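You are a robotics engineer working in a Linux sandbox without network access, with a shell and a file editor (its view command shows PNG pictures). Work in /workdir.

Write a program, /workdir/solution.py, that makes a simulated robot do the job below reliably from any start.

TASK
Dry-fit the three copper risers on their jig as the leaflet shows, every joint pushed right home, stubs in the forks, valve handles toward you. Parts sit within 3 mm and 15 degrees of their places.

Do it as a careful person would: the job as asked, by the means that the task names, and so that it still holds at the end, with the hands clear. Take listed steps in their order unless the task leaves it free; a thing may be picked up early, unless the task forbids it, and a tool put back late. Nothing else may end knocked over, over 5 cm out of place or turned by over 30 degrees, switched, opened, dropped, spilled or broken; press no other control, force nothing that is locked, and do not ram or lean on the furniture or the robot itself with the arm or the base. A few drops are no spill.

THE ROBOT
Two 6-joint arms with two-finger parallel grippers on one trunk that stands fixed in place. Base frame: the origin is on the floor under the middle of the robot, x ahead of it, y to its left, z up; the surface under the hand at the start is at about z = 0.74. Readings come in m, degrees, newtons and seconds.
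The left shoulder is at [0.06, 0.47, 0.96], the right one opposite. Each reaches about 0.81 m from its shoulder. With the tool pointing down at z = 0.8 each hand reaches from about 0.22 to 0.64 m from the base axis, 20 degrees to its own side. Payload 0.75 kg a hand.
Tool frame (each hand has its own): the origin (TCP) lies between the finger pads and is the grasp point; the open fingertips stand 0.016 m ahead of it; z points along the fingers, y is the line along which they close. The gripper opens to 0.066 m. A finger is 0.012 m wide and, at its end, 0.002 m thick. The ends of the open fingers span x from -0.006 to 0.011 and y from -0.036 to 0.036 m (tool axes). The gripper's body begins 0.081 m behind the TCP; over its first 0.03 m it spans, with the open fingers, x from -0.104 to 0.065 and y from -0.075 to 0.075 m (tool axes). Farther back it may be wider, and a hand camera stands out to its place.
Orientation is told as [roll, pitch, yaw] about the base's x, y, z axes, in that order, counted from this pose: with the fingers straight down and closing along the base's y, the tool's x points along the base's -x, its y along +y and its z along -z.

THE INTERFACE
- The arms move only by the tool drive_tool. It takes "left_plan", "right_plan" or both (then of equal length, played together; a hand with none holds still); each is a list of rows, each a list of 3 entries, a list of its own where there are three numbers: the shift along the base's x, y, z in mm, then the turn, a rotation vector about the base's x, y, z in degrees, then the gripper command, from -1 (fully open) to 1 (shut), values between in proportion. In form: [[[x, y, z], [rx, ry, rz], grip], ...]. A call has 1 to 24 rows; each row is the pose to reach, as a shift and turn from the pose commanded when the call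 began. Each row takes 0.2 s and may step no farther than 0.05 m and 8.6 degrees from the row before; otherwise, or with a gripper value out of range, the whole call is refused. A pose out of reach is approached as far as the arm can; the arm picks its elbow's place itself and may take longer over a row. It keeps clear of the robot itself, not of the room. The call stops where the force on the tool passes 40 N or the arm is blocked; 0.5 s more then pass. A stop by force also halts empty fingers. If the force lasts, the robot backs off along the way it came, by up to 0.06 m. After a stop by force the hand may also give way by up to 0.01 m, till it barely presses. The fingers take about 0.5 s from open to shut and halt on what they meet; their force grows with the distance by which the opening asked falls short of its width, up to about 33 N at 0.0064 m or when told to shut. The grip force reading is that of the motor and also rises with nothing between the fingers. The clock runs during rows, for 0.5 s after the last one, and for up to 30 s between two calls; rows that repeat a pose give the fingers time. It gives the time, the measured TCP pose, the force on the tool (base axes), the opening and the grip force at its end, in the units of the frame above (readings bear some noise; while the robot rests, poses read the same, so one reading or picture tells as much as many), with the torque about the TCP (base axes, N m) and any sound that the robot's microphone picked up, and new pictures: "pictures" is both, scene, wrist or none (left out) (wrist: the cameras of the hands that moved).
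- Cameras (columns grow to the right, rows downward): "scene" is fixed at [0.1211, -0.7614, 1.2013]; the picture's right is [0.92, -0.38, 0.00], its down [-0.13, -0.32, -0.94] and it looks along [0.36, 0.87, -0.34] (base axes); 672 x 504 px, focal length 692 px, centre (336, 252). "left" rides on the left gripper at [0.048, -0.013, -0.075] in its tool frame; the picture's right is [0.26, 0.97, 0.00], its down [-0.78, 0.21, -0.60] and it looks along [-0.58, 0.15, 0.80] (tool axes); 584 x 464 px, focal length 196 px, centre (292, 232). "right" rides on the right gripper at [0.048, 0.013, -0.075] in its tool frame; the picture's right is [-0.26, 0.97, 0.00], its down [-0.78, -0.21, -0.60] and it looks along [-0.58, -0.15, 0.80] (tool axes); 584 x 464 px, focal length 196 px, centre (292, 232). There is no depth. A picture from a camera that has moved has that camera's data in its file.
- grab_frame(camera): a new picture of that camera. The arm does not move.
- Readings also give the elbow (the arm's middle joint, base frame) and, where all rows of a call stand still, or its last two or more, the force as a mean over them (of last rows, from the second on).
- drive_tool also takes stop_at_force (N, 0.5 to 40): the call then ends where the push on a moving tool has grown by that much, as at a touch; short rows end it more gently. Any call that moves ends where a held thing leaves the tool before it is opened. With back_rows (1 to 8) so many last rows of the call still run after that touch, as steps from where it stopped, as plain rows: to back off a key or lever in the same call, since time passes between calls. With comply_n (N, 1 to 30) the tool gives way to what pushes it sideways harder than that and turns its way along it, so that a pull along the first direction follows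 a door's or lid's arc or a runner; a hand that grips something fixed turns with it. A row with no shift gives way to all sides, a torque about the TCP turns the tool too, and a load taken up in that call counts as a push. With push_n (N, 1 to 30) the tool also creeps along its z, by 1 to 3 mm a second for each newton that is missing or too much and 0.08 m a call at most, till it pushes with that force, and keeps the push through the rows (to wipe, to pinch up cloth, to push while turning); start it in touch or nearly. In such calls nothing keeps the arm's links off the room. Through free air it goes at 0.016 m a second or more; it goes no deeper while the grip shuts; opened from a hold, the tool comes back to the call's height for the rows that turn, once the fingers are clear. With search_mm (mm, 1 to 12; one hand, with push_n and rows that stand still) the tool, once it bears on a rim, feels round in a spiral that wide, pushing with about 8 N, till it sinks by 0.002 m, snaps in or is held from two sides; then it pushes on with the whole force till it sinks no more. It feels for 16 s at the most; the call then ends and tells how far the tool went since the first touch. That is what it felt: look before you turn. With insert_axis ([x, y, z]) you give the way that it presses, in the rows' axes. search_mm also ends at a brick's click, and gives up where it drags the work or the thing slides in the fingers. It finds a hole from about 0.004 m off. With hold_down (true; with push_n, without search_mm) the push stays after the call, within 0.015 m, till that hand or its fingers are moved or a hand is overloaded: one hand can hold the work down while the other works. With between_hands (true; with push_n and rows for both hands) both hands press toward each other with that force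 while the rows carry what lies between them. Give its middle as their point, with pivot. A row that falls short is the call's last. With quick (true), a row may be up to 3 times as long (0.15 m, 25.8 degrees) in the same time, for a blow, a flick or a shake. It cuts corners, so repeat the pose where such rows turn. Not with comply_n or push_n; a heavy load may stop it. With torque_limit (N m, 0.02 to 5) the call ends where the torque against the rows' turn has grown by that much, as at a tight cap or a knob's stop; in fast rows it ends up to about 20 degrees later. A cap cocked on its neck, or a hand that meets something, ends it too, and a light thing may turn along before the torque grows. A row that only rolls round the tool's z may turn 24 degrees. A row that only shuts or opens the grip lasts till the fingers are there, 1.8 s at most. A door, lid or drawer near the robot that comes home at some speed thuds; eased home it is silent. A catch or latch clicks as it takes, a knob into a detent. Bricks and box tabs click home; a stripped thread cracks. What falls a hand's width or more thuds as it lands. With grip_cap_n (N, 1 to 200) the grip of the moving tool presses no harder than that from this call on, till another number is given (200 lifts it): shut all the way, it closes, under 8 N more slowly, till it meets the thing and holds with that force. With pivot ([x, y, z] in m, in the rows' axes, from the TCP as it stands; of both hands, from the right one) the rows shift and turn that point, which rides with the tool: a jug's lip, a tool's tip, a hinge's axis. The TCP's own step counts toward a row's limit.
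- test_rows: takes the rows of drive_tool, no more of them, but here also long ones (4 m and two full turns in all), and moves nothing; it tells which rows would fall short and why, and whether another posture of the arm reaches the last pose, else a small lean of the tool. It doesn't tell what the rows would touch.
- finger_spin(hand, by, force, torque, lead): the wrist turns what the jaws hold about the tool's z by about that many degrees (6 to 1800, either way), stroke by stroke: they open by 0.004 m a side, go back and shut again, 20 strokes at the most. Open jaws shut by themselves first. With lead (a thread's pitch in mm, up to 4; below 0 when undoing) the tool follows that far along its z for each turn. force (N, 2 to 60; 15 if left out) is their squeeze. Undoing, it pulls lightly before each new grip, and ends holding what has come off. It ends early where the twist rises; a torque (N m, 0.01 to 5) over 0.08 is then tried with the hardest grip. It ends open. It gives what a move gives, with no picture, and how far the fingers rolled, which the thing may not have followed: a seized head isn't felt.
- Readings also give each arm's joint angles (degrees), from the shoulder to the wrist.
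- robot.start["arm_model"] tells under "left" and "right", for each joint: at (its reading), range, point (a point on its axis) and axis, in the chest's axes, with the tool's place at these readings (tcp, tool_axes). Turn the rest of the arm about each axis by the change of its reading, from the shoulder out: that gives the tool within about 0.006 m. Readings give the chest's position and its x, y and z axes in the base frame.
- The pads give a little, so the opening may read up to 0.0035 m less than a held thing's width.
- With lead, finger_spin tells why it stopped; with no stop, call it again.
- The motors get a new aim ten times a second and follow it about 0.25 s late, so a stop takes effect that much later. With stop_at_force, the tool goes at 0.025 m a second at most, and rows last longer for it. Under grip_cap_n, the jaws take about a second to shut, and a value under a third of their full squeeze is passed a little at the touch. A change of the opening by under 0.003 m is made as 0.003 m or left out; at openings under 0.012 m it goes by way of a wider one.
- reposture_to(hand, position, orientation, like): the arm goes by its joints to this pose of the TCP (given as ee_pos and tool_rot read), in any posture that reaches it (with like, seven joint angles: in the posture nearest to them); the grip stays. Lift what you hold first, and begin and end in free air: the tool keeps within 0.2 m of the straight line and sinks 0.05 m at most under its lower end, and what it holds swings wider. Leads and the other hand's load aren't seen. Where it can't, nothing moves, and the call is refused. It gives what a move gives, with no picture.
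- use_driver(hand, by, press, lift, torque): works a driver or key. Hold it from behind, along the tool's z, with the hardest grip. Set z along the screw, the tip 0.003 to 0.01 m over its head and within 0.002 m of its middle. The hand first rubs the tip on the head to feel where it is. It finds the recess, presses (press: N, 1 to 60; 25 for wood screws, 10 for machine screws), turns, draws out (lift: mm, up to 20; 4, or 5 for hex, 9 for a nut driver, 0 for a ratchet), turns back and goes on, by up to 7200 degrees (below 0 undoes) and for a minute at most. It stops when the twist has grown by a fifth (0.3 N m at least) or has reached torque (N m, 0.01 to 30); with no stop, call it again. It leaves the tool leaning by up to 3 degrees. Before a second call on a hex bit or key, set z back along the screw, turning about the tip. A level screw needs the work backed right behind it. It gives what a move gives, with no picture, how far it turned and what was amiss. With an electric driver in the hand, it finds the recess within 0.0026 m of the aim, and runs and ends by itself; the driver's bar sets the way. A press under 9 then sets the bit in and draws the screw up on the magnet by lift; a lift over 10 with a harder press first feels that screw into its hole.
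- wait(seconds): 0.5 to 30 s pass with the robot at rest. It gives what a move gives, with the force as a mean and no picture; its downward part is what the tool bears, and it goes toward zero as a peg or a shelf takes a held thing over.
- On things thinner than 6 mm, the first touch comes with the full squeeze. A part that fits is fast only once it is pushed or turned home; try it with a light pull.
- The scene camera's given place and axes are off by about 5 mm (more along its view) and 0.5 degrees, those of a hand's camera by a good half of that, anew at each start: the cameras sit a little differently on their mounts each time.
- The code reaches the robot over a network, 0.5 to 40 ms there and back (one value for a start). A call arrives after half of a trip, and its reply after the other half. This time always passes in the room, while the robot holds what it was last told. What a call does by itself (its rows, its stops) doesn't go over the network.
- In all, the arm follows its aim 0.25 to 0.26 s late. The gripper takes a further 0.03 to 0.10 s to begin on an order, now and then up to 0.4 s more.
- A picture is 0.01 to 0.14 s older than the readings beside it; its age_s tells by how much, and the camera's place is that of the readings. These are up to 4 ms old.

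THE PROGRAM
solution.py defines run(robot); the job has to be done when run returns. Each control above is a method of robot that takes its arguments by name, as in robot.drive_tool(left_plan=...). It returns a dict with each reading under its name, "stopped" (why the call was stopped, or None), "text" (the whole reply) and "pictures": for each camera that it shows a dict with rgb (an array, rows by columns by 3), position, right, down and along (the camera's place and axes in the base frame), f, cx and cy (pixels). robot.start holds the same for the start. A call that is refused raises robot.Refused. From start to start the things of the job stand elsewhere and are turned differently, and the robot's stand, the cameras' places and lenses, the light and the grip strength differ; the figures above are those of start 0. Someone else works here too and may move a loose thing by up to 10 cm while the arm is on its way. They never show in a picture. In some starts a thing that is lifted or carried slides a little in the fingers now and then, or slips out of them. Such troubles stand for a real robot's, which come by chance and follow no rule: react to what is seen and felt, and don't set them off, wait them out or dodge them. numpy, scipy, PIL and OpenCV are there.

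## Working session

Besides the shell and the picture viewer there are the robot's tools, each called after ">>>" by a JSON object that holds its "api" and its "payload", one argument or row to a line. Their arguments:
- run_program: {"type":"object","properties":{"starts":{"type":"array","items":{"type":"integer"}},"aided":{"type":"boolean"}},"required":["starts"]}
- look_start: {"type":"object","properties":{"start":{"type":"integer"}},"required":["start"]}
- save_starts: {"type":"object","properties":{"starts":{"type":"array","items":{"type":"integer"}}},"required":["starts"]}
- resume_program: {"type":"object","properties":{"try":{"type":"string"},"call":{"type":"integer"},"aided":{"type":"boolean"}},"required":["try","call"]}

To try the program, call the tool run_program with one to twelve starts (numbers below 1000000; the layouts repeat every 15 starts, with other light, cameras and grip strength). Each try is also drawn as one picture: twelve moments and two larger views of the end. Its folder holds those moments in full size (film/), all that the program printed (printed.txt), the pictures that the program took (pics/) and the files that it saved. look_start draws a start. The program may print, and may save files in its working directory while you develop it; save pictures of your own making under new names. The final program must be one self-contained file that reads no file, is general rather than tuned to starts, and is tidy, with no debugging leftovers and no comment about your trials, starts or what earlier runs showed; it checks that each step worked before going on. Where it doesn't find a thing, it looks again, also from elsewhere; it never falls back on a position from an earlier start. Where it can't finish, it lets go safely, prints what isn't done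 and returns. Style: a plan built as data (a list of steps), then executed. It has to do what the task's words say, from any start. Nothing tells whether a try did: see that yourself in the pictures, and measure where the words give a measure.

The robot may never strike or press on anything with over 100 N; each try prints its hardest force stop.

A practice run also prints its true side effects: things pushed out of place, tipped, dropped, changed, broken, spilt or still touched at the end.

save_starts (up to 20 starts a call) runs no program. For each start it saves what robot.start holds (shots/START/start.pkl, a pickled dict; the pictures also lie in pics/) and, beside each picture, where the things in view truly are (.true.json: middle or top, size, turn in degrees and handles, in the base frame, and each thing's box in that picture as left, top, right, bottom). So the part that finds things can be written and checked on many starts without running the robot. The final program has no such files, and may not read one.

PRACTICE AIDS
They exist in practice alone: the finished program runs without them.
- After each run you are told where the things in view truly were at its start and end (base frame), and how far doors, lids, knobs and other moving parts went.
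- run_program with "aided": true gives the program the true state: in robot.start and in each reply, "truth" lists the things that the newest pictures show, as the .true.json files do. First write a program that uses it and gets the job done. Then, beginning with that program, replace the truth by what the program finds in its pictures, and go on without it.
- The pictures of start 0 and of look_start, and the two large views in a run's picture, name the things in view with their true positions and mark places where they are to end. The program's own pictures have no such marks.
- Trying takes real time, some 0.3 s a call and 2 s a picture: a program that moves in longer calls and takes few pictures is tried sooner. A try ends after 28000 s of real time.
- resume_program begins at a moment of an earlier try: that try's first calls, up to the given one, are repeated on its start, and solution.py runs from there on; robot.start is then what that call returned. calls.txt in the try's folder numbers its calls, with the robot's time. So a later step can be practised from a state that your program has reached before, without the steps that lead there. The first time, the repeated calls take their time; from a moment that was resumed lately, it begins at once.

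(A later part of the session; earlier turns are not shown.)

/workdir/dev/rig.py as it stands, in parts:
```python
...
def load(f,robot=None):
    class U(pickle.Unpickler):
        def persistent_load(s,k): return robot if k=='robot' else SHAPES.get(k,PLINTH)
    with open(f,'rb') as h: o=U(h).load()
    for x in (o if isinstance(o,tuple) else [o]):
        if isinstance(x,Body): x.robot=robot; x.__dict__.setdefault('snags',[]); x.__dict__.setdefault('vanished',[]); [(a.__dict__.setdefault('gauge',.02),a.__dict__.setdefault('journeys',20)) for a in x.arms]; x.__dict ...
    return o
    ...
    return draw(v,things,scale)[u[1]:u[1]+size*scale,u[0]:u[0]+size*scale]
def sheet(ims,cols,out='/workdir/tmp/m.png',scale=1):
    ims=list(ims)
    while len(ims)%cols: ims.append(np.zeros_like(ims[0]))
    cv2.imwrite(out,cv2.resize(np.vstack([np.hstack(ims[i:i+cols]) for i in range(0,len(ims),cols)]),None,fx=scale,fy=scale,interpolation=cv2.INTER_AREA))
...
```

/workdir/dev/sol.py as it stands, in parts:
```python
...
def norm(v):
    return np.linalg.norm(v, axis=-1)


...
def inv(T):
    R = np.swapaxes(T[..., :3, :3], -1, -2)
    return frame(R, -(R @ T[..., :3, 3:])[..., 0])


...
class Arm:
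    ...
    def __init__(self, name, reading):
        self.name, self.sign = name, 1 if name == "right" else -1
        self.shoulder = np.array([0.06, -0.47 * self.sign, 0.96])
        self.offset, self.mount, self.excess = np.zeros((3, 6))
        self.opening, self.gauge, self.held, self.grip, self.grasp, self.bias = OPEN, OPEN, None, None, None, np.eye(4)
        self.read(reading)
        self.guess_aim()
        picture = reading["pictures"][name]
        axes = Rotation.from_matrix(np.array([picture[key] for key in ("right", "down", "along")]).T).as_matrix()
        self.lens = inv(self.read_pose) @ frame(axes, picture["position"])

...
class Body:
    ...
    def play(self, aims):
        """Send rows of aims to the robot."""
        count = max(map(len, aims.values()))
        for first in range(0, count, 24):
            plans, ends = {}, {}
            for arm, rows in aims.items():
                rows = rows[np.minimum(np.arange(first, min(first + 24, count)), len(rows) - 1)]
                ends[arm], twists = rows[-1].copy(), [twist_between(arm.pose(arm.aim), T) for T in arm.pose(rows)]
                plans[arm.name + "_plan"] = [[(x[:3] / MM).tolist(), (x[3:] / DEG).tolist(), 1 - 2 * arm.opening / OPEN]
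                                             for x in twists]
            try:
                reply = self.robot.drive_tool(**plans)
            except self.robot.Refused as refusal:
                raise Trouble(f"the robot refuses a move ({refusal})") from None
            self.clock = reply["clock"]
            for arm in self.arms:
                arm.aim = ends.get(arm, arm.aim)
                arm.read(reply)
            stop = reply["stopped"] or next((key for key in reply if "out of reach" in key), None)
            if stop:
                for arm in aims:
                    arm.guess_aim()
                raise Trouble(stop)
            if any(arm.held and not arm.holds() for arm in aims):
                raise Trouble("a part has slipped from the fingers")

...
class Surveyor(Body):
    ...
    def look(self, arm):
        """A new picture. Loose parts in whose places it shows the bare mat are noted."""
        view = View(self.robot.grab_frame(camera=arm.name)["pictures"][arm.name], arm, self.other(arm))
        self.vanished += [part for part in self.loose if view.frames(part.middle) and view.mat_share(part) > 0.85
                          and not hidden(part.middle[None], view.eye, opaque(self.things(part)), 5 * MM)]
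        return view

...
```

>>> {"api": "run_program", "payload": {
  "starts": [100,101,102,103,104,105],
  "aided": false
}}

```text
start 100: the program ran to its end; ended at 1847 s after 829 calls; force stops 0; side effects: none; picture: runs/053_start100/film.png
truly, at the start (base frame, m): medium cut tube middle [0.408, 0.172, 0.778], turned 90.0 degrees; medium cut tube middle [0.456, 0.218, 0.778], turned 90.0 degrees; medium cut tube middle [0.504, 0.172, 0.778], turned 90.0 degrees; bright copper tee middle [0.323, 0.186, 0.749], turned -166.0 degrees; bright copper tee middle [0.293, -0.088, 0.749], turned 159.0 degrees; bright copper elbow middle [0.368, 0.044, 0.749], turned 170.0 degrees; long cut tube middle [0.617, -0.162, 0.748], turned -4.0 degrees; bright end cap middle [0.259, 0.216, 0.747], turned 112.0 degrees; long cut tube middle [0.469, -0.183, 0.754], turned 0.0 degrees; bright end cap middle [0.308, -0.154, 0.747], turned -162.0 degrees; long cut tube middle [0.442, -0.19, 0.754], turned 0.0 degrees; bright end cap middle [0.359, 0.292, 0.747], turned 18.0 degrees; short cut tube middle [0.304, 0.119, 0.762], turned 176.0 degrees; short cut tube middle [0.396, -0.109, 0.762], turned -68.0 degrees; red-handled ball valve middle [0.365, -0.177, 0.765], turned -138.0 degrees; water hammer arrester middle [0.452, -0.024, 0.78], turned -139.0 degrees
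truly, at the end (base frame, m): medium cut tube middle [0.545, 0.0, 0.8], turned -2.0 degrees; medium cut tube middle [0.545, 0.08, 0.8], turned -6.0 degrees; medium cut tube middle [0.546, -0.08, 0.797], turned -105.0 degrees; bright copper tee middle [0.537, 0.08, 0.845], turned -90.0 degrees; bright copper tee middle [0.537, 0.0, 0.845], turned 90.0 degrees; bright copper elbow middle [0.537, -0.08, 0.836], turned 90.0 degrees; long cut tube middle [0.485, 0.0, 0.845], turned 90.0 degrees; bright end cap middle [0.443, 0.08, 0.845], turned 90.0 degrees; long cut tube middle [0.484, -0.08, 0.845], turned 89.0 degrees; bright end cap middle [0.442, -0.08, 0.844], turned 90.0 degrees; long cut tube middle [0.484, 0.08, 0.845], turned 90.0 degrees; bright end cap middle [0.444, 0.0, 0.845], turned 91.0 degrees; short cut tube middle [0.545, 0.0, 0.879], turned -141.0 degrees; short cut tube middle [0.545, 0.08, 0.879], turned -105.0 degrees; red-handled ball valve middle [0.534, 0.08, 0.914], turned -91.0 degrees; water hammer arrester middle [0.544, 0.0, 0.966], turned -106.0 degrees
   0 s: survey
 170 s: tow
 170 s: make_room
 231 s: mount medium tube of the cold riser
 324 s: mount medium tube of the hot riser
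 409 s: mount medium tube of the return riser
 526 s: mount tee of the cold riser
 578 s: mount tee of the hot riser
 630 s: mount elbow of the return riser
 728 s: make_room
 728 s: mount long tube of the cold riser
 840 s: mount long tube of the hot riser
 933 s: review long tube of the hot riser
 956 s: mount long tube of the return riser
1032 s: review long tube of the return riser
1050 s: mount cap of the cold riser
1115 s: mount cap of the hot riser
1184 s: mount cap of the return riser
1252 s: mount short tube of the cold riser
1303 s: mount short tube of the hot riser
1356 s: mount blue valve of the cold riser
1378 s: Trouble: a blue valve is not where it was
1417 s: make_room
1417 s: mount blue valve of the cold riser
1462 s: mount red valve of the hot riser
1512 s: mount arrester of the cold riser
1569 s: mount arrester of the hot riser
1626 s: review blue valve of the cold riser
1650 s: review red valve of the hot riser
1674 s: review arrester of the cold riser
1700 s: review arrester of the hot riser
1725 s: review cap of the cold riser
1756 s: review cap of the hot riser
1811 s: review cap of the return riser
All three risers are fitted and checked.

start 101: the program ran to its end; ended at 1838 s after 867 calls; force stops 0; side effects: none; picture: runs/053_start101/film.png
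truly, at the start (base frame, m): medium cut tube middle [0.458, 0.072, 0.778], turned 90.0 degrees; medium cut tube middle [0.506, 0.118, 0.778], turned 90.0 degrees; medium cut tube middle [0.554, 0.072, 0.778], turned 90.0 degrees; bright copper tee middle [0.388, 0.03, 0.749], turned -154.0 degrees; bright copper tee middle [0.419, -0.31, 0.749], turned -174.0 degrees; bright copper elbow middle [0.403, -0.113, 0.749], turned 169.0 degrees; long cut tube middle [0.674, -0.256, 0.748], turned -4.0 degrees; bright end cap middle [0.394, -0.178, 0.747], turned -46.0 degrees; long cut tube middle [0.479, -0.169, 0.748], turned 17.0 degrees; bright end cap middle [0.335, 0.119, 0.747], turned 3.0 degrees; long cut tube middle [0.461, -0.279, 0.748], turned 0.0 degrees; bright end cap middle [0.621, -0.361, 0.747], turned -175.0 degrees; short cut tube middle [0.349, 0.194, 0.762], turned 77.0 degrees; short cut tube middle [0.711, 0.11, 0.762], turned 179.0 degrees; red-handled ball valve middle [0.33, -0.175, 0.765], turned 21.0 degrees; water hammer arrester middle [0.645, -0.024, 0.78], turned 150.0 degrees
truly, at the end (base frame, m): medium cut tube middle [0.595, -0.1, 0.8], turned 101.0 degrees; medium cut tube middle [0.596, -0.18, 0.797], turned 120.0 degrees; medium cut tube middle [0.595, -0.02, 0.8], turned 8.0 degrees; bright copper tee middle [0.587, -0.1, 0.845], turned -89.0 degrees; bright copper tee middle [0.587, -0.02, 0.845], turned 90.0 degrees; bright copper elbow middle [0.586, -0.179, 0.836], turned 90.0 degrees; long cut tube middle [0.535, -0.02, 0.845], turned 90.0 degrees; bright end cap middle [0.494, -0.101, 0.845], turned 91.0 degrees; long cut tube middle [0.535, -0.101, 0.845], turned 112.0 degrees; bright end cap middle [0.491,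 -0.179, 0.844], turned -86.0 degrees; long cut tube middle [0.533, -0.179, 0.845], turned 64.0 degrees; bright end cap middle [0.494, -0.02, 0.845], turned 90.0 degrees; short cut tube middle [0.595, -0.1, 0.879], turned 79.0 degrees; short cut tube middle [0.595, -0.02, 0.879], turned 155.0 degrees; red-handled ball valve middle [0.584, -0.019, 0.914], turned -94.0 degrees; water hammer arrester middle [0.594, -0.1, 0.966], turned -89.0 degrees
   0 s: survey
 162 s: tow
 162 s: make_room
 247 s: mount medium tube of the cold riser
 317 s: mount medium tube of the hot riser
 384 s: mount medium tube of the return riser
 445 s: mount tee of the cold riser
 536 s: mount tee of the hot riser
 664 s: mount elbow of the return riser
 728 s: make_room
 728 s: mount long tube of the cold riser
 798 s: mount long tube of the hot riser
 886 s: mount long tube of the return riser
 955 s: mount cap of the cold riser
1026 s: mount cap of the hot riser
1098 s: mount cap of the return riser
1211 s: review cap of the return riser
1256 s: nudge cap of the return riser
1293 s: review cap of the return riser
1318 s: mount short tube of the cold riser
1379 s: mount short tube of the hot riser
1427 s: mount blue valve of the cold riser
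1488 s: mount red valve of the hot riser
1548 s: mount arrester of the cold riser
1604 s: mount arrester of the hot riser
1658 s: review blue valve of the cold riser
1685 s: review red valve of the hot riser
1712 s: review arrester of the cold riser
1740 s: review arrester of the hot riser
1760 s: review cap of the cold riser
1786 s: review cap of the hot riser
1808 s: review cap of the return riser
All three risers are fitted and checked.

start 102: the program ran to its end; ended at 2259 s after 1051 calls; force stops 0; side effects: none; picture: runs/053_start102/film.png
truly, at the start (base frame, m): medium cut tube middle [0.458, 0.172, 0.778], turned 90.0 degrees; medium cut tube middle [0.506, 0.218, 0.778], turned 90.0 degrees; medium cut tube middle [0.554, 0.172, 0.778], turned 90.0 degrees; bright copper tee middle [0.378, 0.224, 0.749], turned -164.0 degrees; bright copper tee middle [0.354, -0.192, 0.749], turned -168.0 degrees; bright copper elbow middle [0.407, -0.05, 0.749], turned 123.0 degrees; long cut tube middle [0.675, -0.234, 0.748], turned 149.0 degrees; bright end cap middle [0.41, 0.038, 0.747], turned -39.0 degrees; long cut tube middle [0.561, -0.193, 0.754], turned 18.0 degrees; bright end cap middle [0.428, -0.109, 0.747], turned 63.0 degrees; long cut tube middle [0.492, -0.205, 0.754], turned 9.0 degrees; bright end cap middle [0.308, 0.202, 0.747], turned 177.0 degrees; short cut tube middle [0.391, 0.15, 0.762], turned -27.0 degrees; short cut tube middle [0.481, -0.104, 0.762], turned 14.0 degrees; red-handled ball valve middle [0.471, -0.055, 0.765], turned 112.0 degrees; water hammer arrester middle [0.65, 0.049, 0.78], turned -32.0 degrees
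truly, at the end (base frame, m): medium cut tube middle [0.595, 0.0, 0.8], turned 97.0 degrees; medium cut tube middle [0.596, -0.08, 0.797], turned -45.0 degrees; medium cut tube middle [0.595, 0.08, 0.8], turned -5.0 degrees; bright copper tee middle [0.587, 0.0, 0.845], turned 91.0 degrees; bright copper tee middle [0.587, 0.08, 0.845], turned -91.0 degrees; bright copper elbow middle [0.586, -0.08, 0.836], turned 90.0 degrees; long cut tube middle [0.533, -0.08, 0.845], turned 91.0 degrees; bright end cap middle [0.493, 0.081, 0.845], turned 90.0 degrees; long cut tube middle [0.535, 0.08, 0.845], turned -90.0 degrees; bright end cap middle [0.492, -0.079, 0.843], turned 85.0 degrees; long cut tube middle [0.536, 0.0, 0.845], turned 90.0 degrees; bright end cap middle [0.495, 0.0, 0.845], turned 90.0 degrees; short cut tube middle [0.595, 0.0, 0.879], turned 2.0 degrees; short cut tube middle [0.595, 0.08, 0.879], turned -56.0 degrees; red-handled ball valve middle [0.585, 0.085, 0.914], turned -116.0 degrees; water hammer arrester middle [0.595, 0.08, 0.966], turned -42.0 degrees
   0 s: survey
 164 s: tow
 164 s: make_room
 214 s: mount medium tube of the cold riser
 287 s: mount medium tube of the hot riser
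 365 s: mount medium tube of the return riser
 463 s: mount tee of the cold riser
 562 s: mount tee of the hot riser
 655 s: mount elbow of the return riser
 655 s: Trouble: a blue valve is not where it was
 692 s: make_room
 692 s: mount elbow of the return riser
 789 s: make_room
 789 s: mount long tube of the cold riser
 870 s: mount long tube of the hot riser
 986 s: mount long tube of the return riser
1066 s: mount cap of the cold riser
1166 s: mount cap of the hot riser
1166 s: Trouble: a blue valve is not where it was
1208 s: make_room
1208 s: mount cap of the hot riser
1275 s: mount cap of the return riser
1340 s: mount short tube of the cold riser
1391 s: mount short tube of the hot riser
1476 s: mount blue valve of the cold riser
1496 s: Trouble: a blue valve is not where it was
1526 s: make_room
1526 s: mount blue valve of the cold riser
1544 s: Trouble: a blue valve is not where it was
1576 s: make_room
1576 s: mount blue valve of the cold riser
1629 s: mount red valve of the hot riser
1714 s: mount arrester of the cold riser
1780 s: mount arrester of the hot riser
1847 s: review blue valve of the cold riser
1872 s: review red valve of the hot riser
1894 s: review arrester of the cold riser
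1946 s: refit arrester of the cold riser
1996 s: review arrester of the cold riser
2022 s: review arrester of the hot riser
2044 s: review cap of the cold riser
2097 s: nudge cap of the cold riser
2133 s: review arrester of the cold riser
2154 s: review cap of the cold riser
2178 s: review cap of the hot riser
2204 s: review cap of the return riser
All three risers are fitted and checked.

start 103: the program ran to its end; ended at 2748 s after 1266 calls; force stops 0; side effects: none; picture: runs/053_start103/film.png
truly, at the start (base frame, m): medium cut tube middle [0.458, 0.172, 0.778], turned 90.0 degrees; medium cut tube middle [0.506, 0.218, 0.778], turned 90.0 degrees; medium cut tube middle [0.554, 0.172, 0.778], turned 90.0 degrees; bright copper tee middle [0.346, 0.2, 0.749], turned -167.0 degrees; bright copper tee middle [0.341, -0.194, 0.749], turned 152.0 degrees; bright copper elbow middle [0.435, 0.024, 0.749], turned 132.0 degrees; long cut tube middle [0.632, -0.205, 0.748], turned -8.0 degrees; bright end cap middle [0.409, 0.222, 0.747], turned -89.0 degrees; long cut tube middle [0.54, -0.19, 0.754], turned 0.0 degrees; bright end cap middle [0.392, -0.03, 0.747], turned 126.0 degrees; long cut tube middle [0.492, -0.19, 0.754], turned 0.0 degrees; bright end cap middle [0.33, -0.123, 0.747], turned -115.0 degrees; short cut tube middle [0.467, 0.092, 0.762], turned 131.0 degrees; short cut tube middle [0.353, -0.067, 0.762], turned -70.0 degrees; red-handled ball valve middle [0.442, -0.103, 0.765], turned 82.0 degrees; water hammer arrester middle [0.674, 0.233, 0.78], turned 109.0 degrees
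truly, at the end (base frame, m): medium cut tube middle [0.595, 0.08, 0.8], turned 147.0 degrees; medium cut tube middle [0.595, 0.0, 0.8], turned 30.0 degrees; medium cut tube middle [0.596, -0.08, 0.797], turned 138.0 degrees; bright copper tee middle [0.587, 0.0, 0.845], turned 90.0 degrees; bright copper tee middle [0.587, 0.08, 0.845], turned -89.0 degrees; bright copper elbow middle [0.587, -0.079, 0.836], turned 90.0 degrees; long cut tube middle [0.533, 0.08, 0.845], turned -90.0 degrees; bright end cap middle [0.492, 0.079, 0.845], turned 91.0 degrees; long cut tube middle [0.533, -0.079, 0.845], turned -95.0 degrees; bright end cap middle [0.492, -0.079, 0.844], turned -91.0 degrees; long cut tube middle [0.534, -0.001, 0.845], turned 91.0 degrees; bright end cap middle [0.493, -0.001, 0.845], turned -89.0 degrees; short cut tube middle [0.595, 0.08, 0.879], turned 56.0 degrees; short cut tube middle [0.595, 0.0, 0.879], turned -110.0 degrees; red-handled ball valve middle [0.584, 0.08, 0.914], turned -90.0 degrees; water hammer arrester middle [0.595, 0.08, 0.966], turned 52.0 degrees
   0 s: survey
 158 s: tow
 158 s: make_room
 158 s: mount medium tube of the cold riser
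 244 s: mount medium tube of the hot riser
 303 s: mount medium tube of the return riser
 412 s: mount tee of the cold riser
 505 s: mount tee of the hot riser
 563 s: Trouble: stopped in row 9 (left hand): the held thing left the tool; the commanded pose is now the measured one
 604 s: make_room
 604 s: mount tee of the hot riser
 667 s: mount elbow of the return riser
 793 s: make_room
 793 s: mount long tube of the cold riser
 896 s: review long tube of the cold riser
 916 s: mount long tube of the hot riser
1113 s: review long tube of the hot riser
1158 s: refit long tube of the hot riser
1183 s: review tee of the hot riser
1200 s: mount long tube of the hot riser
1277 s: Trouble: the long tube of the hot riser does not go in
1289 s: review tee of the hot riser
1314 s: mount long tube of the hot riser
1383 s: review long tube of the hot riser
1404 s: mount long tube of the return riser
1404 s: Trouble: no long tube is to be found
1463 s: make_room
1463 s: mount long tube of the return riser
1490 s: Trouble: stopped in row 8 (right hand): the held thing left the tool; the commanded pose is now the measured one
1540 s: make_room
1540 s: mount long tube of the return riser
1608 s: mount cap of the cold riser
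1676 s: mount cap of the hot riser
1759 s: mount cap of the return riser
1828 s: review cap of the return riser
1849 s: mount short tube of the cold riser
1894 s: mount short tube of the hot riser
1945 s: mount blue valve of the cold riser
2042 s: mount red valve of the hot riser
2145 s: mount arrester of the cold riser
2195 s: mount arrester of the hot riser
2311 s: review arrester of the hot riser
2337 s: review blue valve of the cold riser
2366 s: review red valve of the hot riser
2422 s: refit red valve of the hot riser
2469 s: review red valve of the hot riser
2502 s: review arrester of the cold riser
2529 s: review arrester of the hot riser
2576 s: refit arrester of the hot riser
2622 s: review arrester of the hot riser
2647 s: review cap of the cold riser
2672 s: review cap of the hot riser
2716 s: nudge cap of the hot riser
2716 s: Trouble: no hand can get at the cap of the hot riser
2716 s: nudge cap of the hot riser
2716 s: Trouble: no hand can get at the cap of the hot riser
2716 s: nudge cap of the hot riser
2716 s: Trouble: no hand can get at the cap of the hot riser
2716 s: review cap of the return riser
Not done: nudge cap of the hot riser

start 104: the program ran to its end; ended at 2899 s after 1332 calls; force stops 0; side effects: none; picture: runs/053_start104/film.png
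truly, at the start (base frame, m): medium cut tube middle [0.458, 0.172, 0.778], turned 90.0 degrees; medium cut tube middle [0.506, 0.218, 0.778], turned 90.0 degrees; medium cut tube middle [0.554, 0.172, 0.778], turned 90.0 degrees; bright copper tee middle [0.343, 0.184, 0.749], turned -150.0 degrees; bright copper tee middle [0.378, -0.185, 0.749], turned 177.0 degrees; bright copper elbow middle [0.414, 0.004, 0.749], turned 146.0 degrees; long cut tube middle [0.667, -0.173, 0.748], turned 1.0 degrees; bright end cap middle [0.447, -0.13, 0.747], turned -80.0 degrees; long cut tube middle [0.563, -0.197, 0.754], turned 43.0 degrees; bright end cap middle [0.49, 0.129, 0.747], turned -78.0 degrees; long cut tube middle [0.492, -0.19, 0.754], turned 0.0 degrees; bright end cap middle [0.466, -0.042, 0.747], turned -7.0 degrees; short cut tube middle [0.303, 0.037, 0.762], turned 67.0 degrees; short cut tube middle [0.427, 0.257, 0.762], turned 92.0 degrees; red-handled ball valve middle [0.388, -0.075, 0.765], turned -103.0 degrees; water hammer arrester middle [0.666, 0.258, 0.78], turned -139.0 degrees
truly, at the end (base frame, m): medium cut tube middle [0.595, 0.0, 0.8], turned 98.0 degrees; medium cut tube middle [0.596, -0.08, 0.797], turned -4.0 degrees; medium cut tube middle [0.595, 0.08, 0.8], turned -4.0 degrees; bright copper tee middle [0.587, 0.08, 0.845], turned -90.0 degrees; bright copper tee middle [0.587, 0.0, 0.845], turned 89.0 degrees; bright copper elbow middle [0.587, -0.08, 0.836], turned 91.0 degrees; long cut tube middle [0.533, -0.081, 0.845], turned 90.0 degrees; bright end cap middle [0.494, 0.002, 0.845], turned 89.0 degrees; long cut tube middle [0.535, 0.001, 0.845], turned 89.0 degrees; bright end cap middle [0.492, -0.081, 0.844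], turned -87.0 degrees; long cut tube middle [0.534, 0.08, 0.845], turned 90.0 degrees; bright end cap middle [0.493, 0.08, 0.845], turned -90.0 degrees; short cut tube middle [0.595, 0.0, 0.879], turned 30.0 degrees; short cut tube middle [0.595, 0.081, 0.879], turned 3.0 degrees; red-handled ball valve middle [0.584, 0.082, 0.914], turned -95.0 degrees; water hammer arrester middle [0.594, 0.081, 0.966], turned 143.0 degrees
unt medium tube of the cold riser
 266 s: mount medium tube of the hot riser
 332 s: mount medium tube of the return riser
 431 s: mount tee of the cold riser
 446 s: Trouble: a tee is not where it was
 472 s: make_room
 472 s: mount tee of the cold riser
 562 s: mount tee of the hot riser
 611 s: mount elbow of the return riser
 683 s: Trouble: the elbow of the return riser does not go in
 701 s: review medium tube of the return riser
 725 s: mount elbow of the return riser
 775 s: make_room
 775 s: mount long tube of the cold riser
 816 s: Trouble: stopped in row 9 (right hand): the held thing left the tool; the commanded pose is now the measured one
 850 s: make_room
 850 s: mount long tube of the cold riser
 928 s: mount long tube of the hot riser
1030 s: mount long tube of the return riser
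1141 s: Trouble: the long tube of the return riser does not go in
1158 s: review elbow of the return riser
1181 s: mount long tube of the return riser
1198 s: Trouble: stopped in row 7 (right hand): the held thing left the tool; the commanded pose is now the measured one
1235 s: make_room
1235 s: mount long tube of the return riser
1295 s: mount cap of the cold riser
1361 s: mount cap of the hot riser
1435 s: mount cap of the return riser
1512 s: mount short tube of the cold riser
1621 s: mount short tube of the hot riser
1675 s: review short tube of the hot riser
1697 s: mount blue valve of the cold riser
1786 s: mount red valve of the hot riser
1861 s: review red valve of the hot riser
1890 s: mount arrester of the cold riser
1988 s: review arrester of the cold riser
2033 s: mount arrester of the hot riser
2157 s: review arrester of the hot riser
2181 s: review blue valve of the cold riser
2208 s: review red valve of the hot riser
2231 s: review arrester of the cold riser
2288 s: refit arrester of the cold riser
2329 s: review arrester of the cold riser
2374 s: refit arrester of the cold riser
2418 s: review arrester of the cold riser
2443 s: review arrester of the hot riser
2470 s: review cap of the cold riser
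2522 s: nudge cap of the cold riser
2558 s: review arrester of the cold riser
2583 s: review cap of the cold riser
2629 s: nudge cap of the cold riser
2664 s: review arrester of the cold riser
2687 s: review cap of the cold riser
2760 s: nudge cap of the cold riser
2794 s: review arrester of the cold riser
2818 s: review cap of the cold riser
2845 s: review cap of the hot riser
2869 s: review cap of the return riser
All three risers are fitted and checked.

start 105: the program ran to its end; ended at 1837 s after 897 calls; force stops 0; side effects: none; picture: runs/053_start105/film.png
truly, at the start (base frame, m): medium cut tube middle [0.408, 0.172, 0.778], turned 90.0 degrees; medium cut tube middle [0.456, 0.218, 0.778], turned 90.0 degrees; medium cut tube middle [0.504, 0.172, 0.778], turned 90.0 degrees; bright copper tee middle [0.299, 0.065, 0.749], turned -164.0 degrees; bright copper tee middle [0.309, -0.16, 0.749], turned -178.0 degrees; bright copper elbow middle [0.367, -0.015, 0.749], turned 149.0 degrees; long cut tube middle [0.613, -0.201, 0.748], turned 8.0 degrees; bright end cap middle [0.643, 0.16, 0.747], turned -131.0 degrees; long cut tube middle [0.432, -0.066, 0.748], turned -3.0 degrees; bright end cap middle [0.629, -0.126, 0.747], turned 5.0 degrees; long cut tube middle [0.39, -0.107, 0.748], turned -11.0 degrees; bright end cap middle [0.296, -0.031, 0.747], turned 83.0 degrees; short cut tube middle [0.465, 0.277, 0.762], turned -109.0 degrees; short cut tube middle [0.353, 0.333, 0.762], turned 53.0 degrees; red-handled ball valve middle [0.612, -0.007, 0.765], turned -178.0 degrees; water hammer arrester middle [0.512, 0.249, 0.78], turned -34.0 degrees
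truly, at the end (base frame, m): medium cut tube middle [0.545, 0.0, 0.8], turned 3.0 degrees; medium cut tube middle [0.546, -0.08, 0.797], turned -78.0 degrees; medium cut tube middle [0.545, 0.08, 0.8], turned -4.0 degrees; bright copper tee middle [0.537, 0.08, 0.845], turned -90.0 degrees; bright copper tee middle [0.537, 0.0, 0.845], turned 90.0 degrees; bright copper elbow middle [0.536, -0.08, 0.836], turned 90.0 degrees; long cut tube middle [0.483, -0.079, 0.845], turned 84.0 degrees; bright end cap middle [0.443, 0.08, 0.845], turned 90.0 degrees; long cut tube middle [0.485, 0.0, 0.845], turned -92.0 degrees; bright end cap middle [0.442, -0.079, 0.843], turned 89.0 degrees; long cut tube middle [0.485, 0.08, 0.845], turned -93.0 degrees; bright end cap middle [0.443, 0.0, 0.845], turned 90.0 degrees; short cut tube middle [0.545, 0.0, 0.879], turned 120.0 degrees; short cut tube middle [0.545, 0.08, 0.879], turned -7.0 degrees; red-handled ball valve middle [0.534, 0.08, 0.914], turned -90.0 degrees; water hammer arrester middle [0.545, 0.079, 0.966], turned -119.0 degrees
   0 s: survey
 167 s: tow
 167 s: make_room
 232 s: mount medium tube of the cold riser
 321 s: mount medium tube of the hot riser
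 389 s: mount medium tube of the return riser
 494 s: mount tee of the cold riser
 548 s: mount tee of the hot riser
 611 s: mount elbow of the return riser
 611 s: Trouble: a blue valve is not where it was
 652 s: make_room
 652 s: mount elbow of the return riser
 711 s: make_room
 711 s: mount long tube of the cold riser
 792 s: mount long tube of the hot riser
 921 s: mount long tube of the return riser
1067 s: mount cap of the cold riser
1138 s: mount cap of the hot riser
1207 s: mount cap of the return riser
1274 s: mount short tube of the cold riser
1339 s: mount short tube of the hot riser
1392 s: mount blue valve of the cold riser
1476 s: mount red valve of the hot riser
1538 s: mount arrester of the cold riser
1596 s: mount arrester of the hot riser
1660 s: review blue valve of the cold riser
1685 s: review red valve of the hot riser
1707 s: review arrester of the cold riser
1732 s: review arrester of the hot riser
1754 s: review cap of the cold riser
1782 s: review cap of the hot riser
1807 s: review cap of the return riser
All three risers are fitted and checked.
```

```bash
cd /workdir; ls runs/053_start102; ls runs/053_start102/film; grep -nE "^(9[0-9][0-9]|10[0-9][0-9]) " runs/053_start102/calls.txt | awk '{print $2,$4}' | sed 's/drive_tool/d/;s/grab_frame/G/' | tr '\n' ';' | cut -c1-2600
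```

```text
calls.txt
film
film.png
pics
printed.txt
solution.py
00_0s.png
01_58s.png
02_112s.png
03_207s.png
04_351s.png
05_558s.png
06_784s.png
07_1025s.png
08_1270s.png
09_1563s.png
10_1926s.png
11_2259s.png
1865.7 d;1866.6 d;1872.0 d;1872.0 G;1877.8 d;1883.0 d;1883.0 G;1887.5 d;1893.2 d;1894.5 d;1894.5 G;1900.7 d;1902.4 d;1908.0 d;1908.9 d;1908.9 G;1914.6 d;1915.7 d;1920.8 d;1920.8 G;1926.4 d;1932.0 d;1932.1 G;1937.6 d;1943.1 d;1946.4 d;1946.4 G;1952.7 d;1956.0 d;1956.9 d;1962.5 d;1963.6 d;1966.3 d;1967.6 d;1969.1 d;1970.4 d;1971.5 d;1976.8 d;1976.8 G;1976.8 G;1980.2 d;1982.5 d;1984.8 d;1986.9 d;1986.9 G;1987.0 G;1989.1 d;1991.2 d;1992.3 d;1993.4 d;1996.1 d;1996.2 G;1996.2 G;2002.1 d;2007.2 d;2007.2 G;2012.9 d;2015.2 d;2020.7 d;2021.5 d;2021.5 G;2027.4 d;2028.1 d;2032.6 d;2032.6 G;2037.0 d;2042.7 d;2043.8 d;2043.8 G;2050.1 d;2050.8 d;2056.4 d;2057.1 d;2057.1 G;2062.7 d;2063.4 d;2069.0 d;2072.3 d;2072.3 G;2078.1 d;2081.4 d;2086.7 d;2086.7 G;2091.9 d;2097.1 d;2097.1 G;2102.9 d;2104.0 d;2109.5 d;2110.2 d;2115.7 d;2118.4 d;2118.4 G;2118.5 G;2120.3 d;2120.3 G;2120.3 G;2121.9 d;2121.9 G;2121.9 G;2123.7 d;2123.8 G;2123.8 G;2125.6 d;2125.6 G;2125.6 G;2127.4 d;2127.5 G;2127.5 G;2129.3 d;2129.4 G;2129.4 G;2132.8 d;2138.0 d;2142.1 d;2142.1 G;2147.6 d;2153.1 d;2154.2 d;2154.2 G;2160.5 d;2161.6 d;2167.1 d;2167.1 G;2172.5 d;2177.6 d;2177.6 G;2183.2 d;2188.4 d;2188.4 G;2193.6 d;2199.3 d;2203.5 d;2203.5 G;2209.5 d;2213.6 d;2219.1 d;2220.2 d;2220.2 G;2225.6 d;2226.7 d;2231.4 d;2231.4 G;2236.3 d;2241.8 d;2242.7 d;2242.7 G;2248.1 d;2249.0 d;2253.9 d;2253.9 G;2258.9 d;
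```

View /workdir/runs/053_start102/film.png

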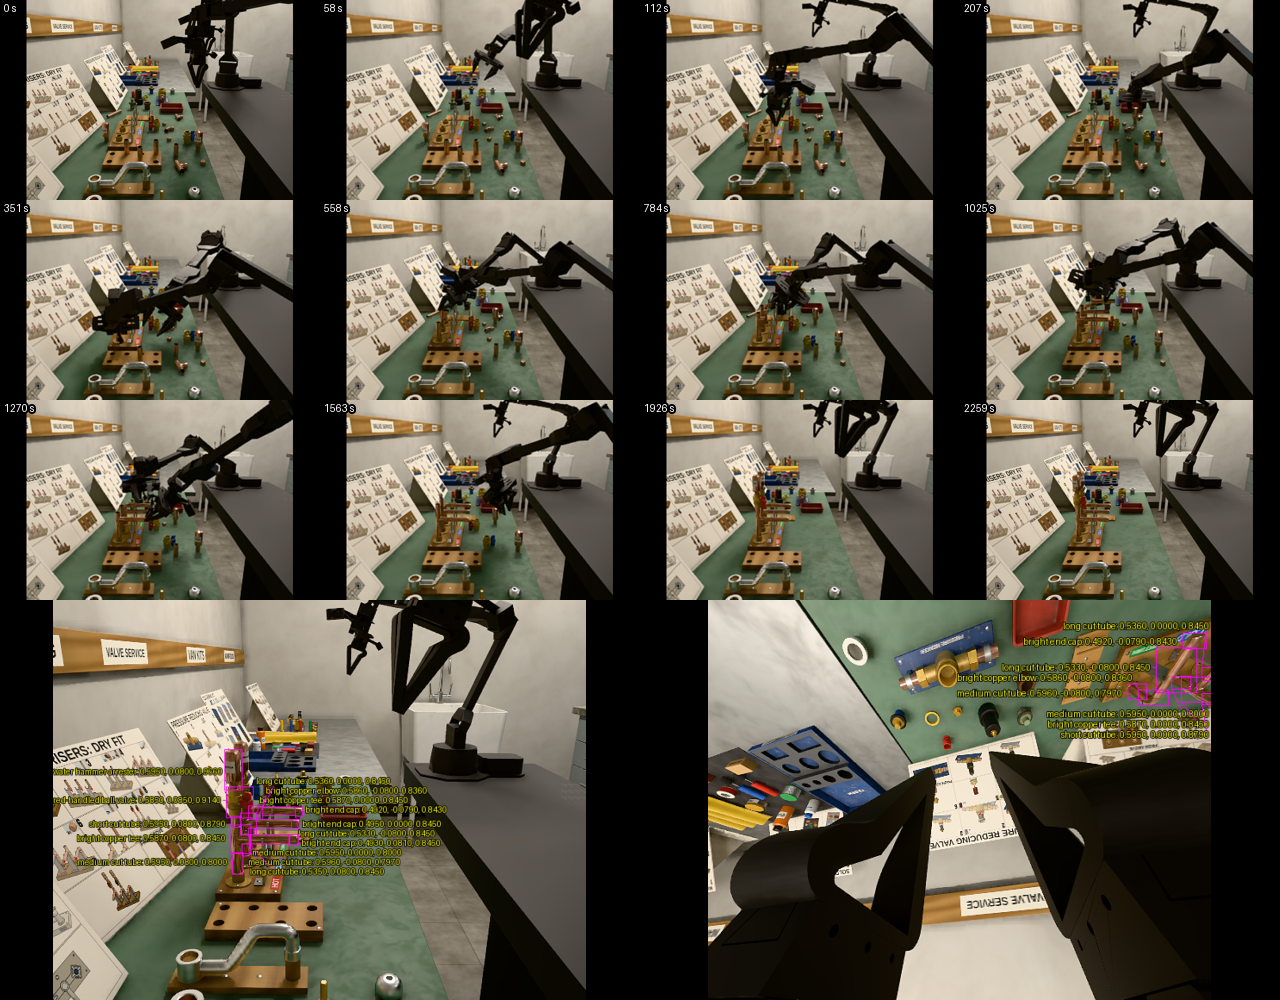

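```bash
cd /workdir; cat > tmp/seq.py <<'EOF'
"seq.py run x y z t0 t1 [halfsize mm] [cols]: crops of the program's pictures round a point, turned upright"
import sys,glob,json,cv2,numpy as np
run=sys.argv[1]; P=np.array(list(map(float,sys.argv[2:5])))/1e3; t0,t1=map(float,sys.argv[5:7]); H=float(sys.argv[7])/1e3 if len(sys.argv)>7 else .06
cols=int(sys.argv[8]) if len(sys.argv)>8 else 6
calls=[l.split() for l in open(f'/workdir/runs/{run}/calls.txt')]
G=[(int(c[0]),float(c[1])) for c in calls if c[3]=='grab_frame']
F=sorted(f for f in glob.glob(f'/workdir/runs/{run}/pics/*.png') if not f.split('/')[-1].startswith('000'))
F.sort(key=lambda f:int(f.split('/')[-1].split('_')[0]))
assert len(F)==len(G),(len(F),len(G))
out=[]; S=1500//cols
for f,(n,t) in zip(F,G):
    if not t0<=t<=t1: continue
    c=json.load(open(f[:-4]+'.json')); R=np.array([c['right'],c['down'],c['along']]); e=np.array(c['position']); l=R@(P-e)
    if l[2]<.02 or np.abs(l[:2]/l[2]*c['f']).max()>300: continue
    d=np.linalg.norm(P-e); z=(P-e)/d; x=np.cross(z,(0,0,1.)) if abs(z[2])<.97 else np.cross(z,(1.,0,0)); x/=np.linalg.norm(x); y=np.cross(z,x)
    f2=S/2/(H/d); K2=np.array([[f2,0,S/2],[0,f2,S/2],[0,0,1]]); K=np.array([[c['f'],0,c['cx']],[0,c['f'],c['cy']],[0,0,1]])
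    im=cv2.warpPerspective(cv2.imread(f),K@R@np.array([x,y,z]).T@np.linalg.inv(K2),(S,S),flags=cv2.INTER_CUBIC|cv2.WARP_INVERSE_MAP)
    az=np.degrees(np.arctan2(-z[1],-z[0])); cv2.putText(im,f"{t:.0f}s #{n} {f.split('_')[-1][0]} az{az:.0f} el{-np.degrees(np.arcsin(z[2])):.0f}",(2,12),0,.4,(0,255,255),1); out.append(im)
print(len(out))
while len(out)%cols: out.append(0*out[0])
cv2.imwrite('/workdir/tmp/m.png',np.vstack([np.hstack(out[i:i+cols]) for i in range(0,len(out),cols)]))
EOF
python3 tmp/seq.py 053_start102 585 60 915 1840 2260 75 7
```

```text
44
```

View /workdir/tmp/m.png

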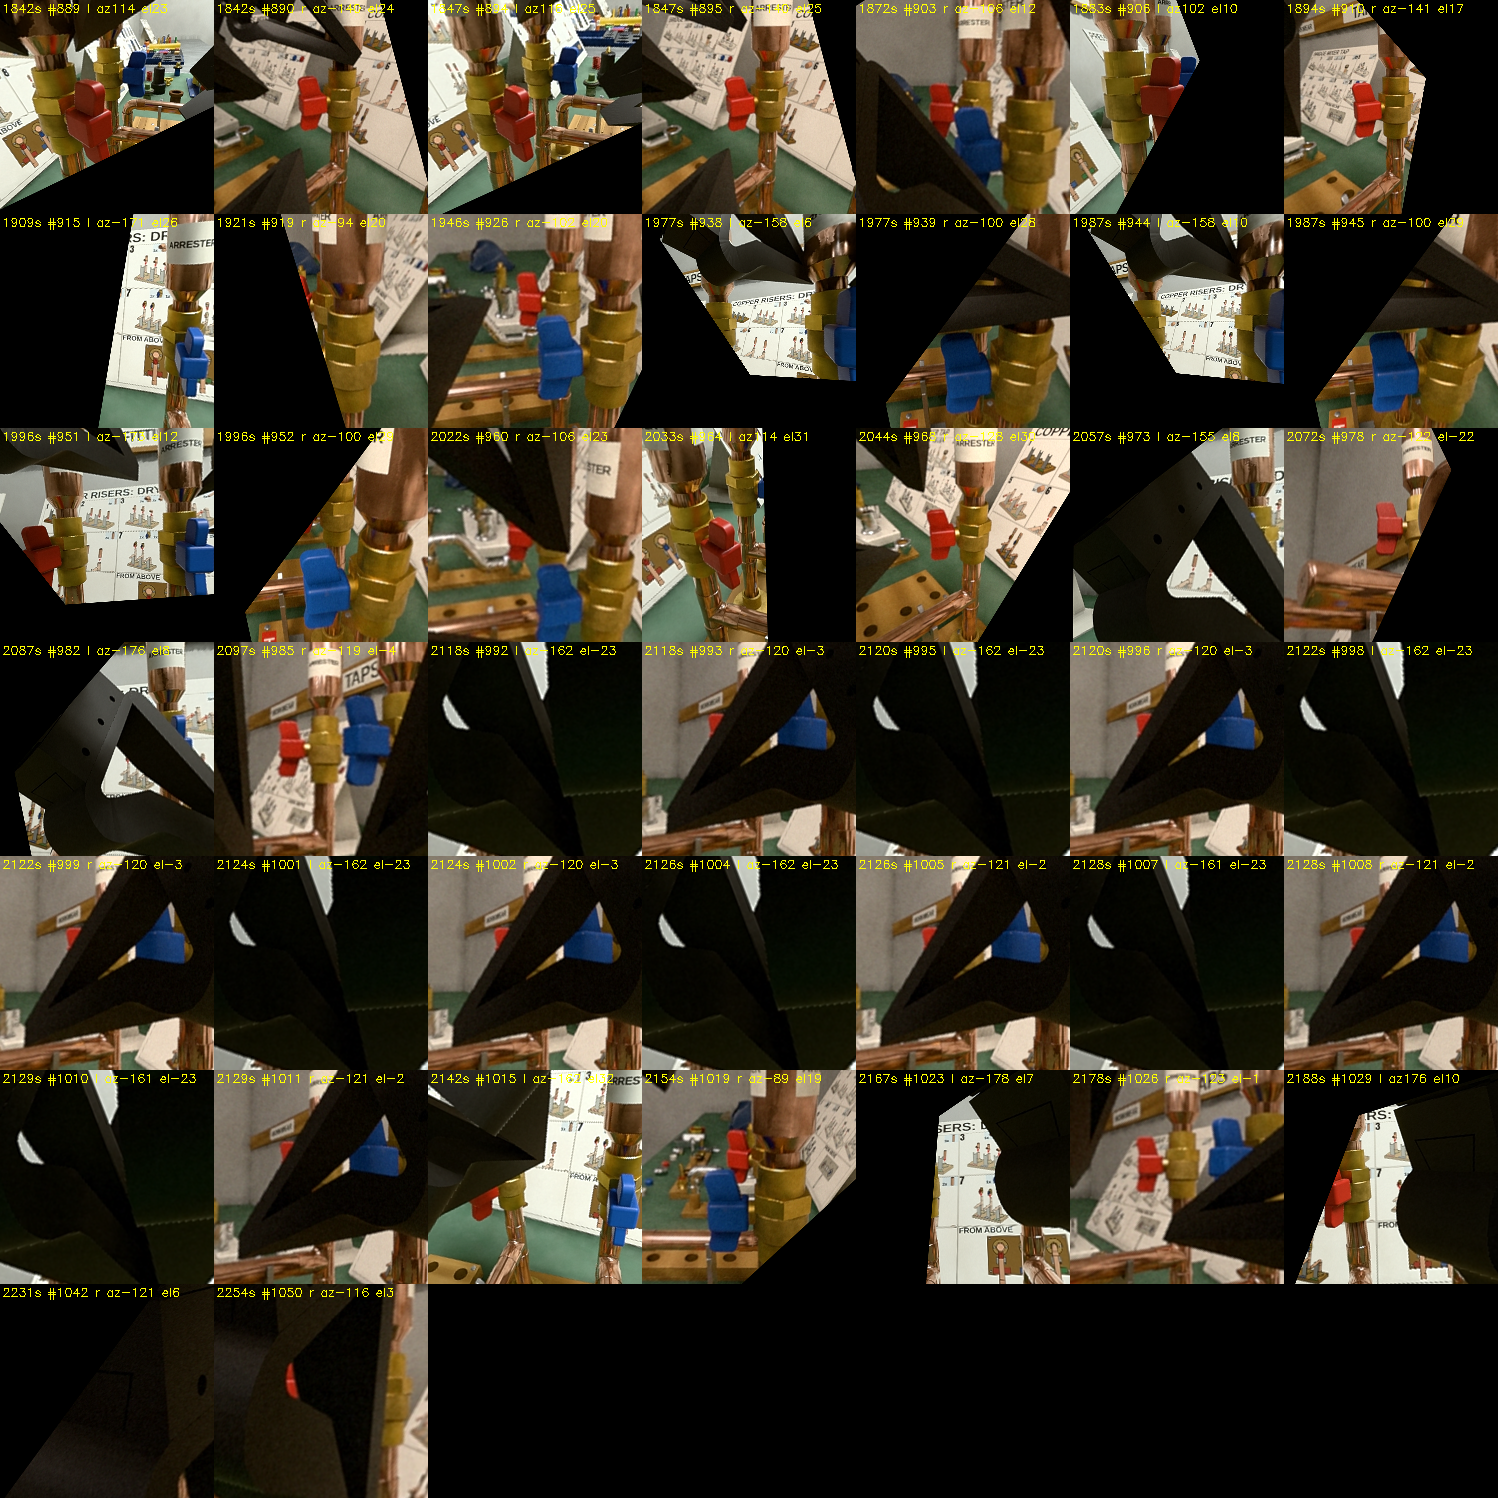

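```bash
cd /workdir; python3 tmp/seq.py 053_start102 590 80 914 1680 1950 55 6
```

```text
32
```

View /workdir/tmp/m.png

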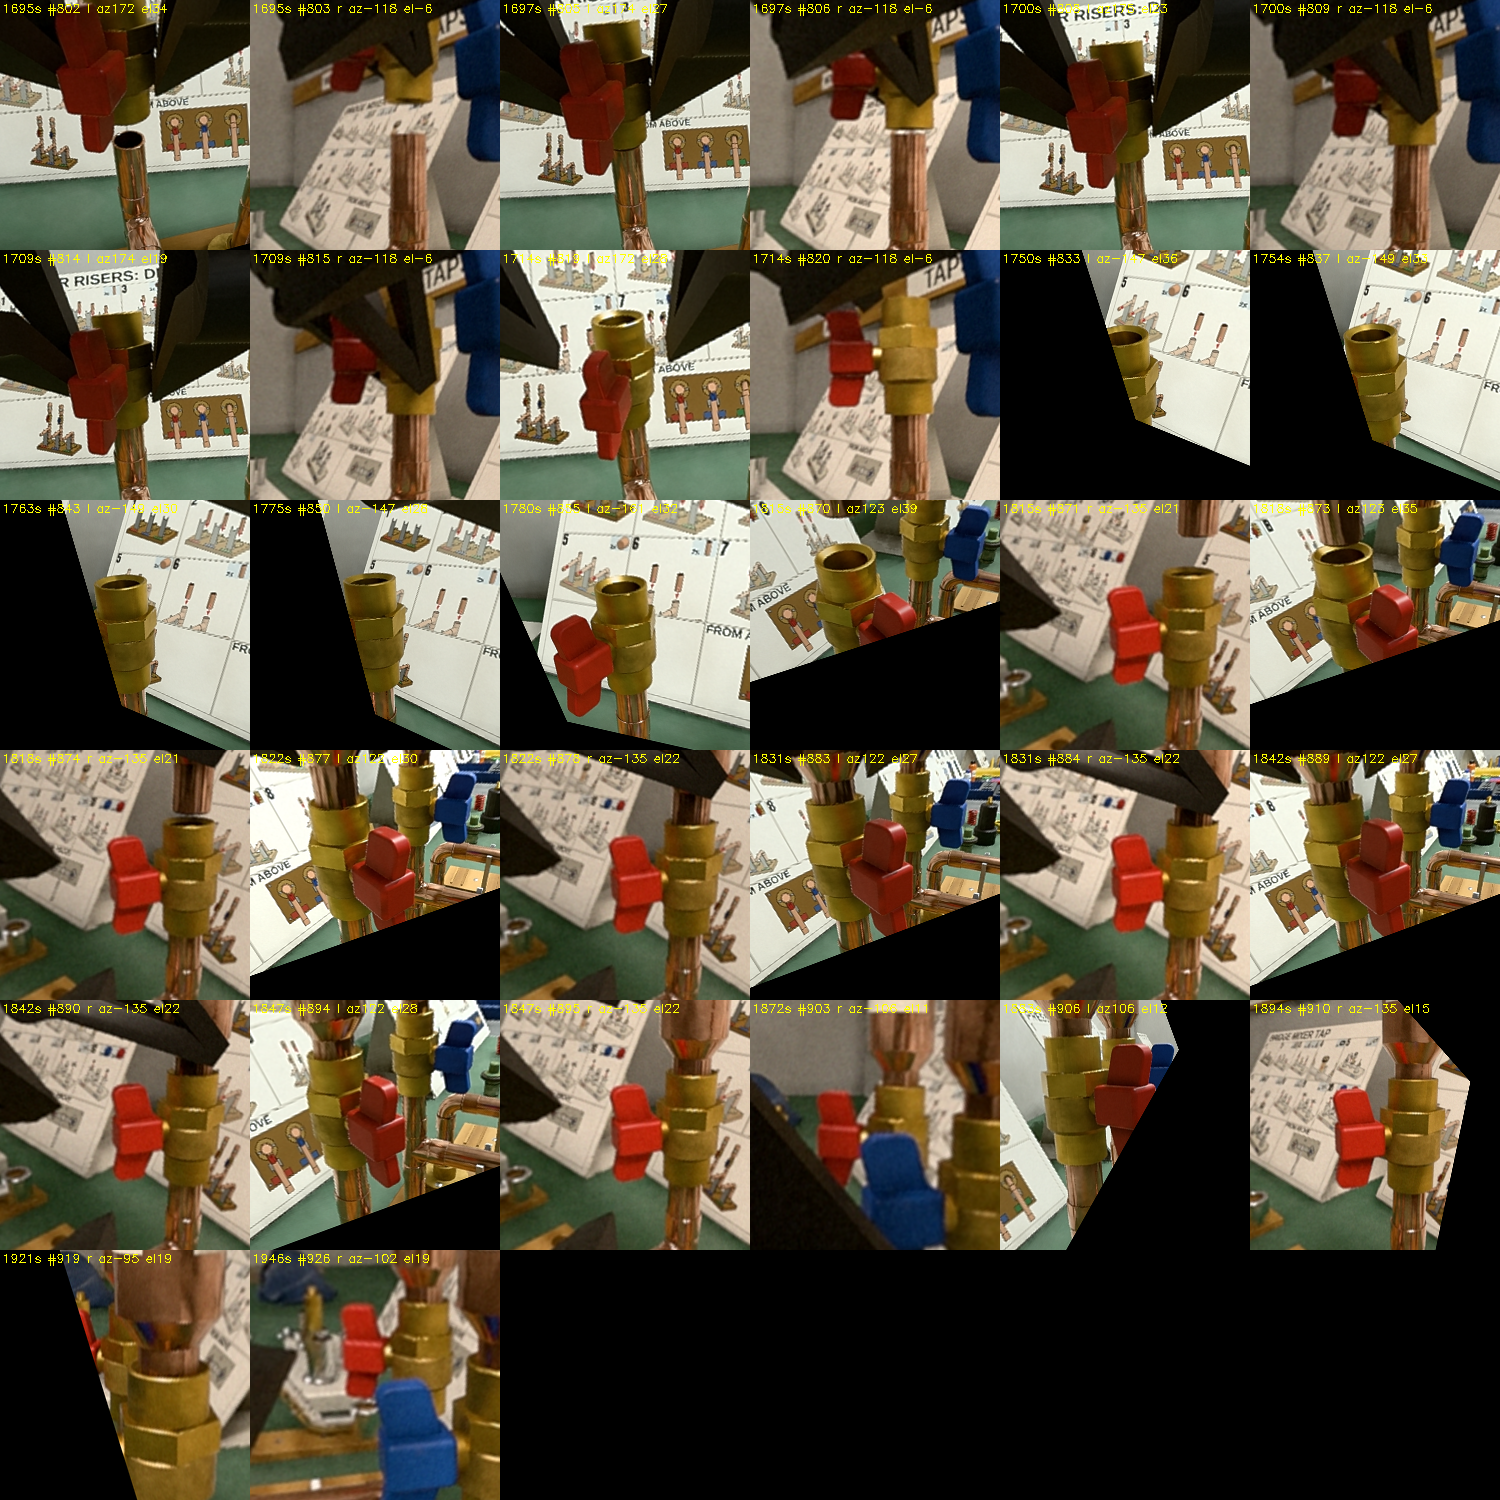

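>>> {"api": "save_starts", "payload": {
  "starts": [100,101,102,103,104,105]
}}

```text
shots/100: start.pkl, pics/000_scene.true.json, pics/000_right.true.json, pics/000_left.true.json
shots/101: start.pkl, pics/000_scene.true.json, pics/000_right.true.json, pics/000_left.true.json
shots/102: start.pkl, pics/000_scene.true.json, pics/000_right.true.json, pics/000_left.true.json
shots/103: start.pkl, pics/000_scene.true.json, pics/000_right.true.json, pics/000_left.true.json
shots/104: start.pkl, pics/000_scene.true.json, pics/000_right.true.json, pics/000_left.true.json
shots/105: start.pkl, pics/000_scene.true.json, pics/000_right.true.json, pics/000_left.true.json
```

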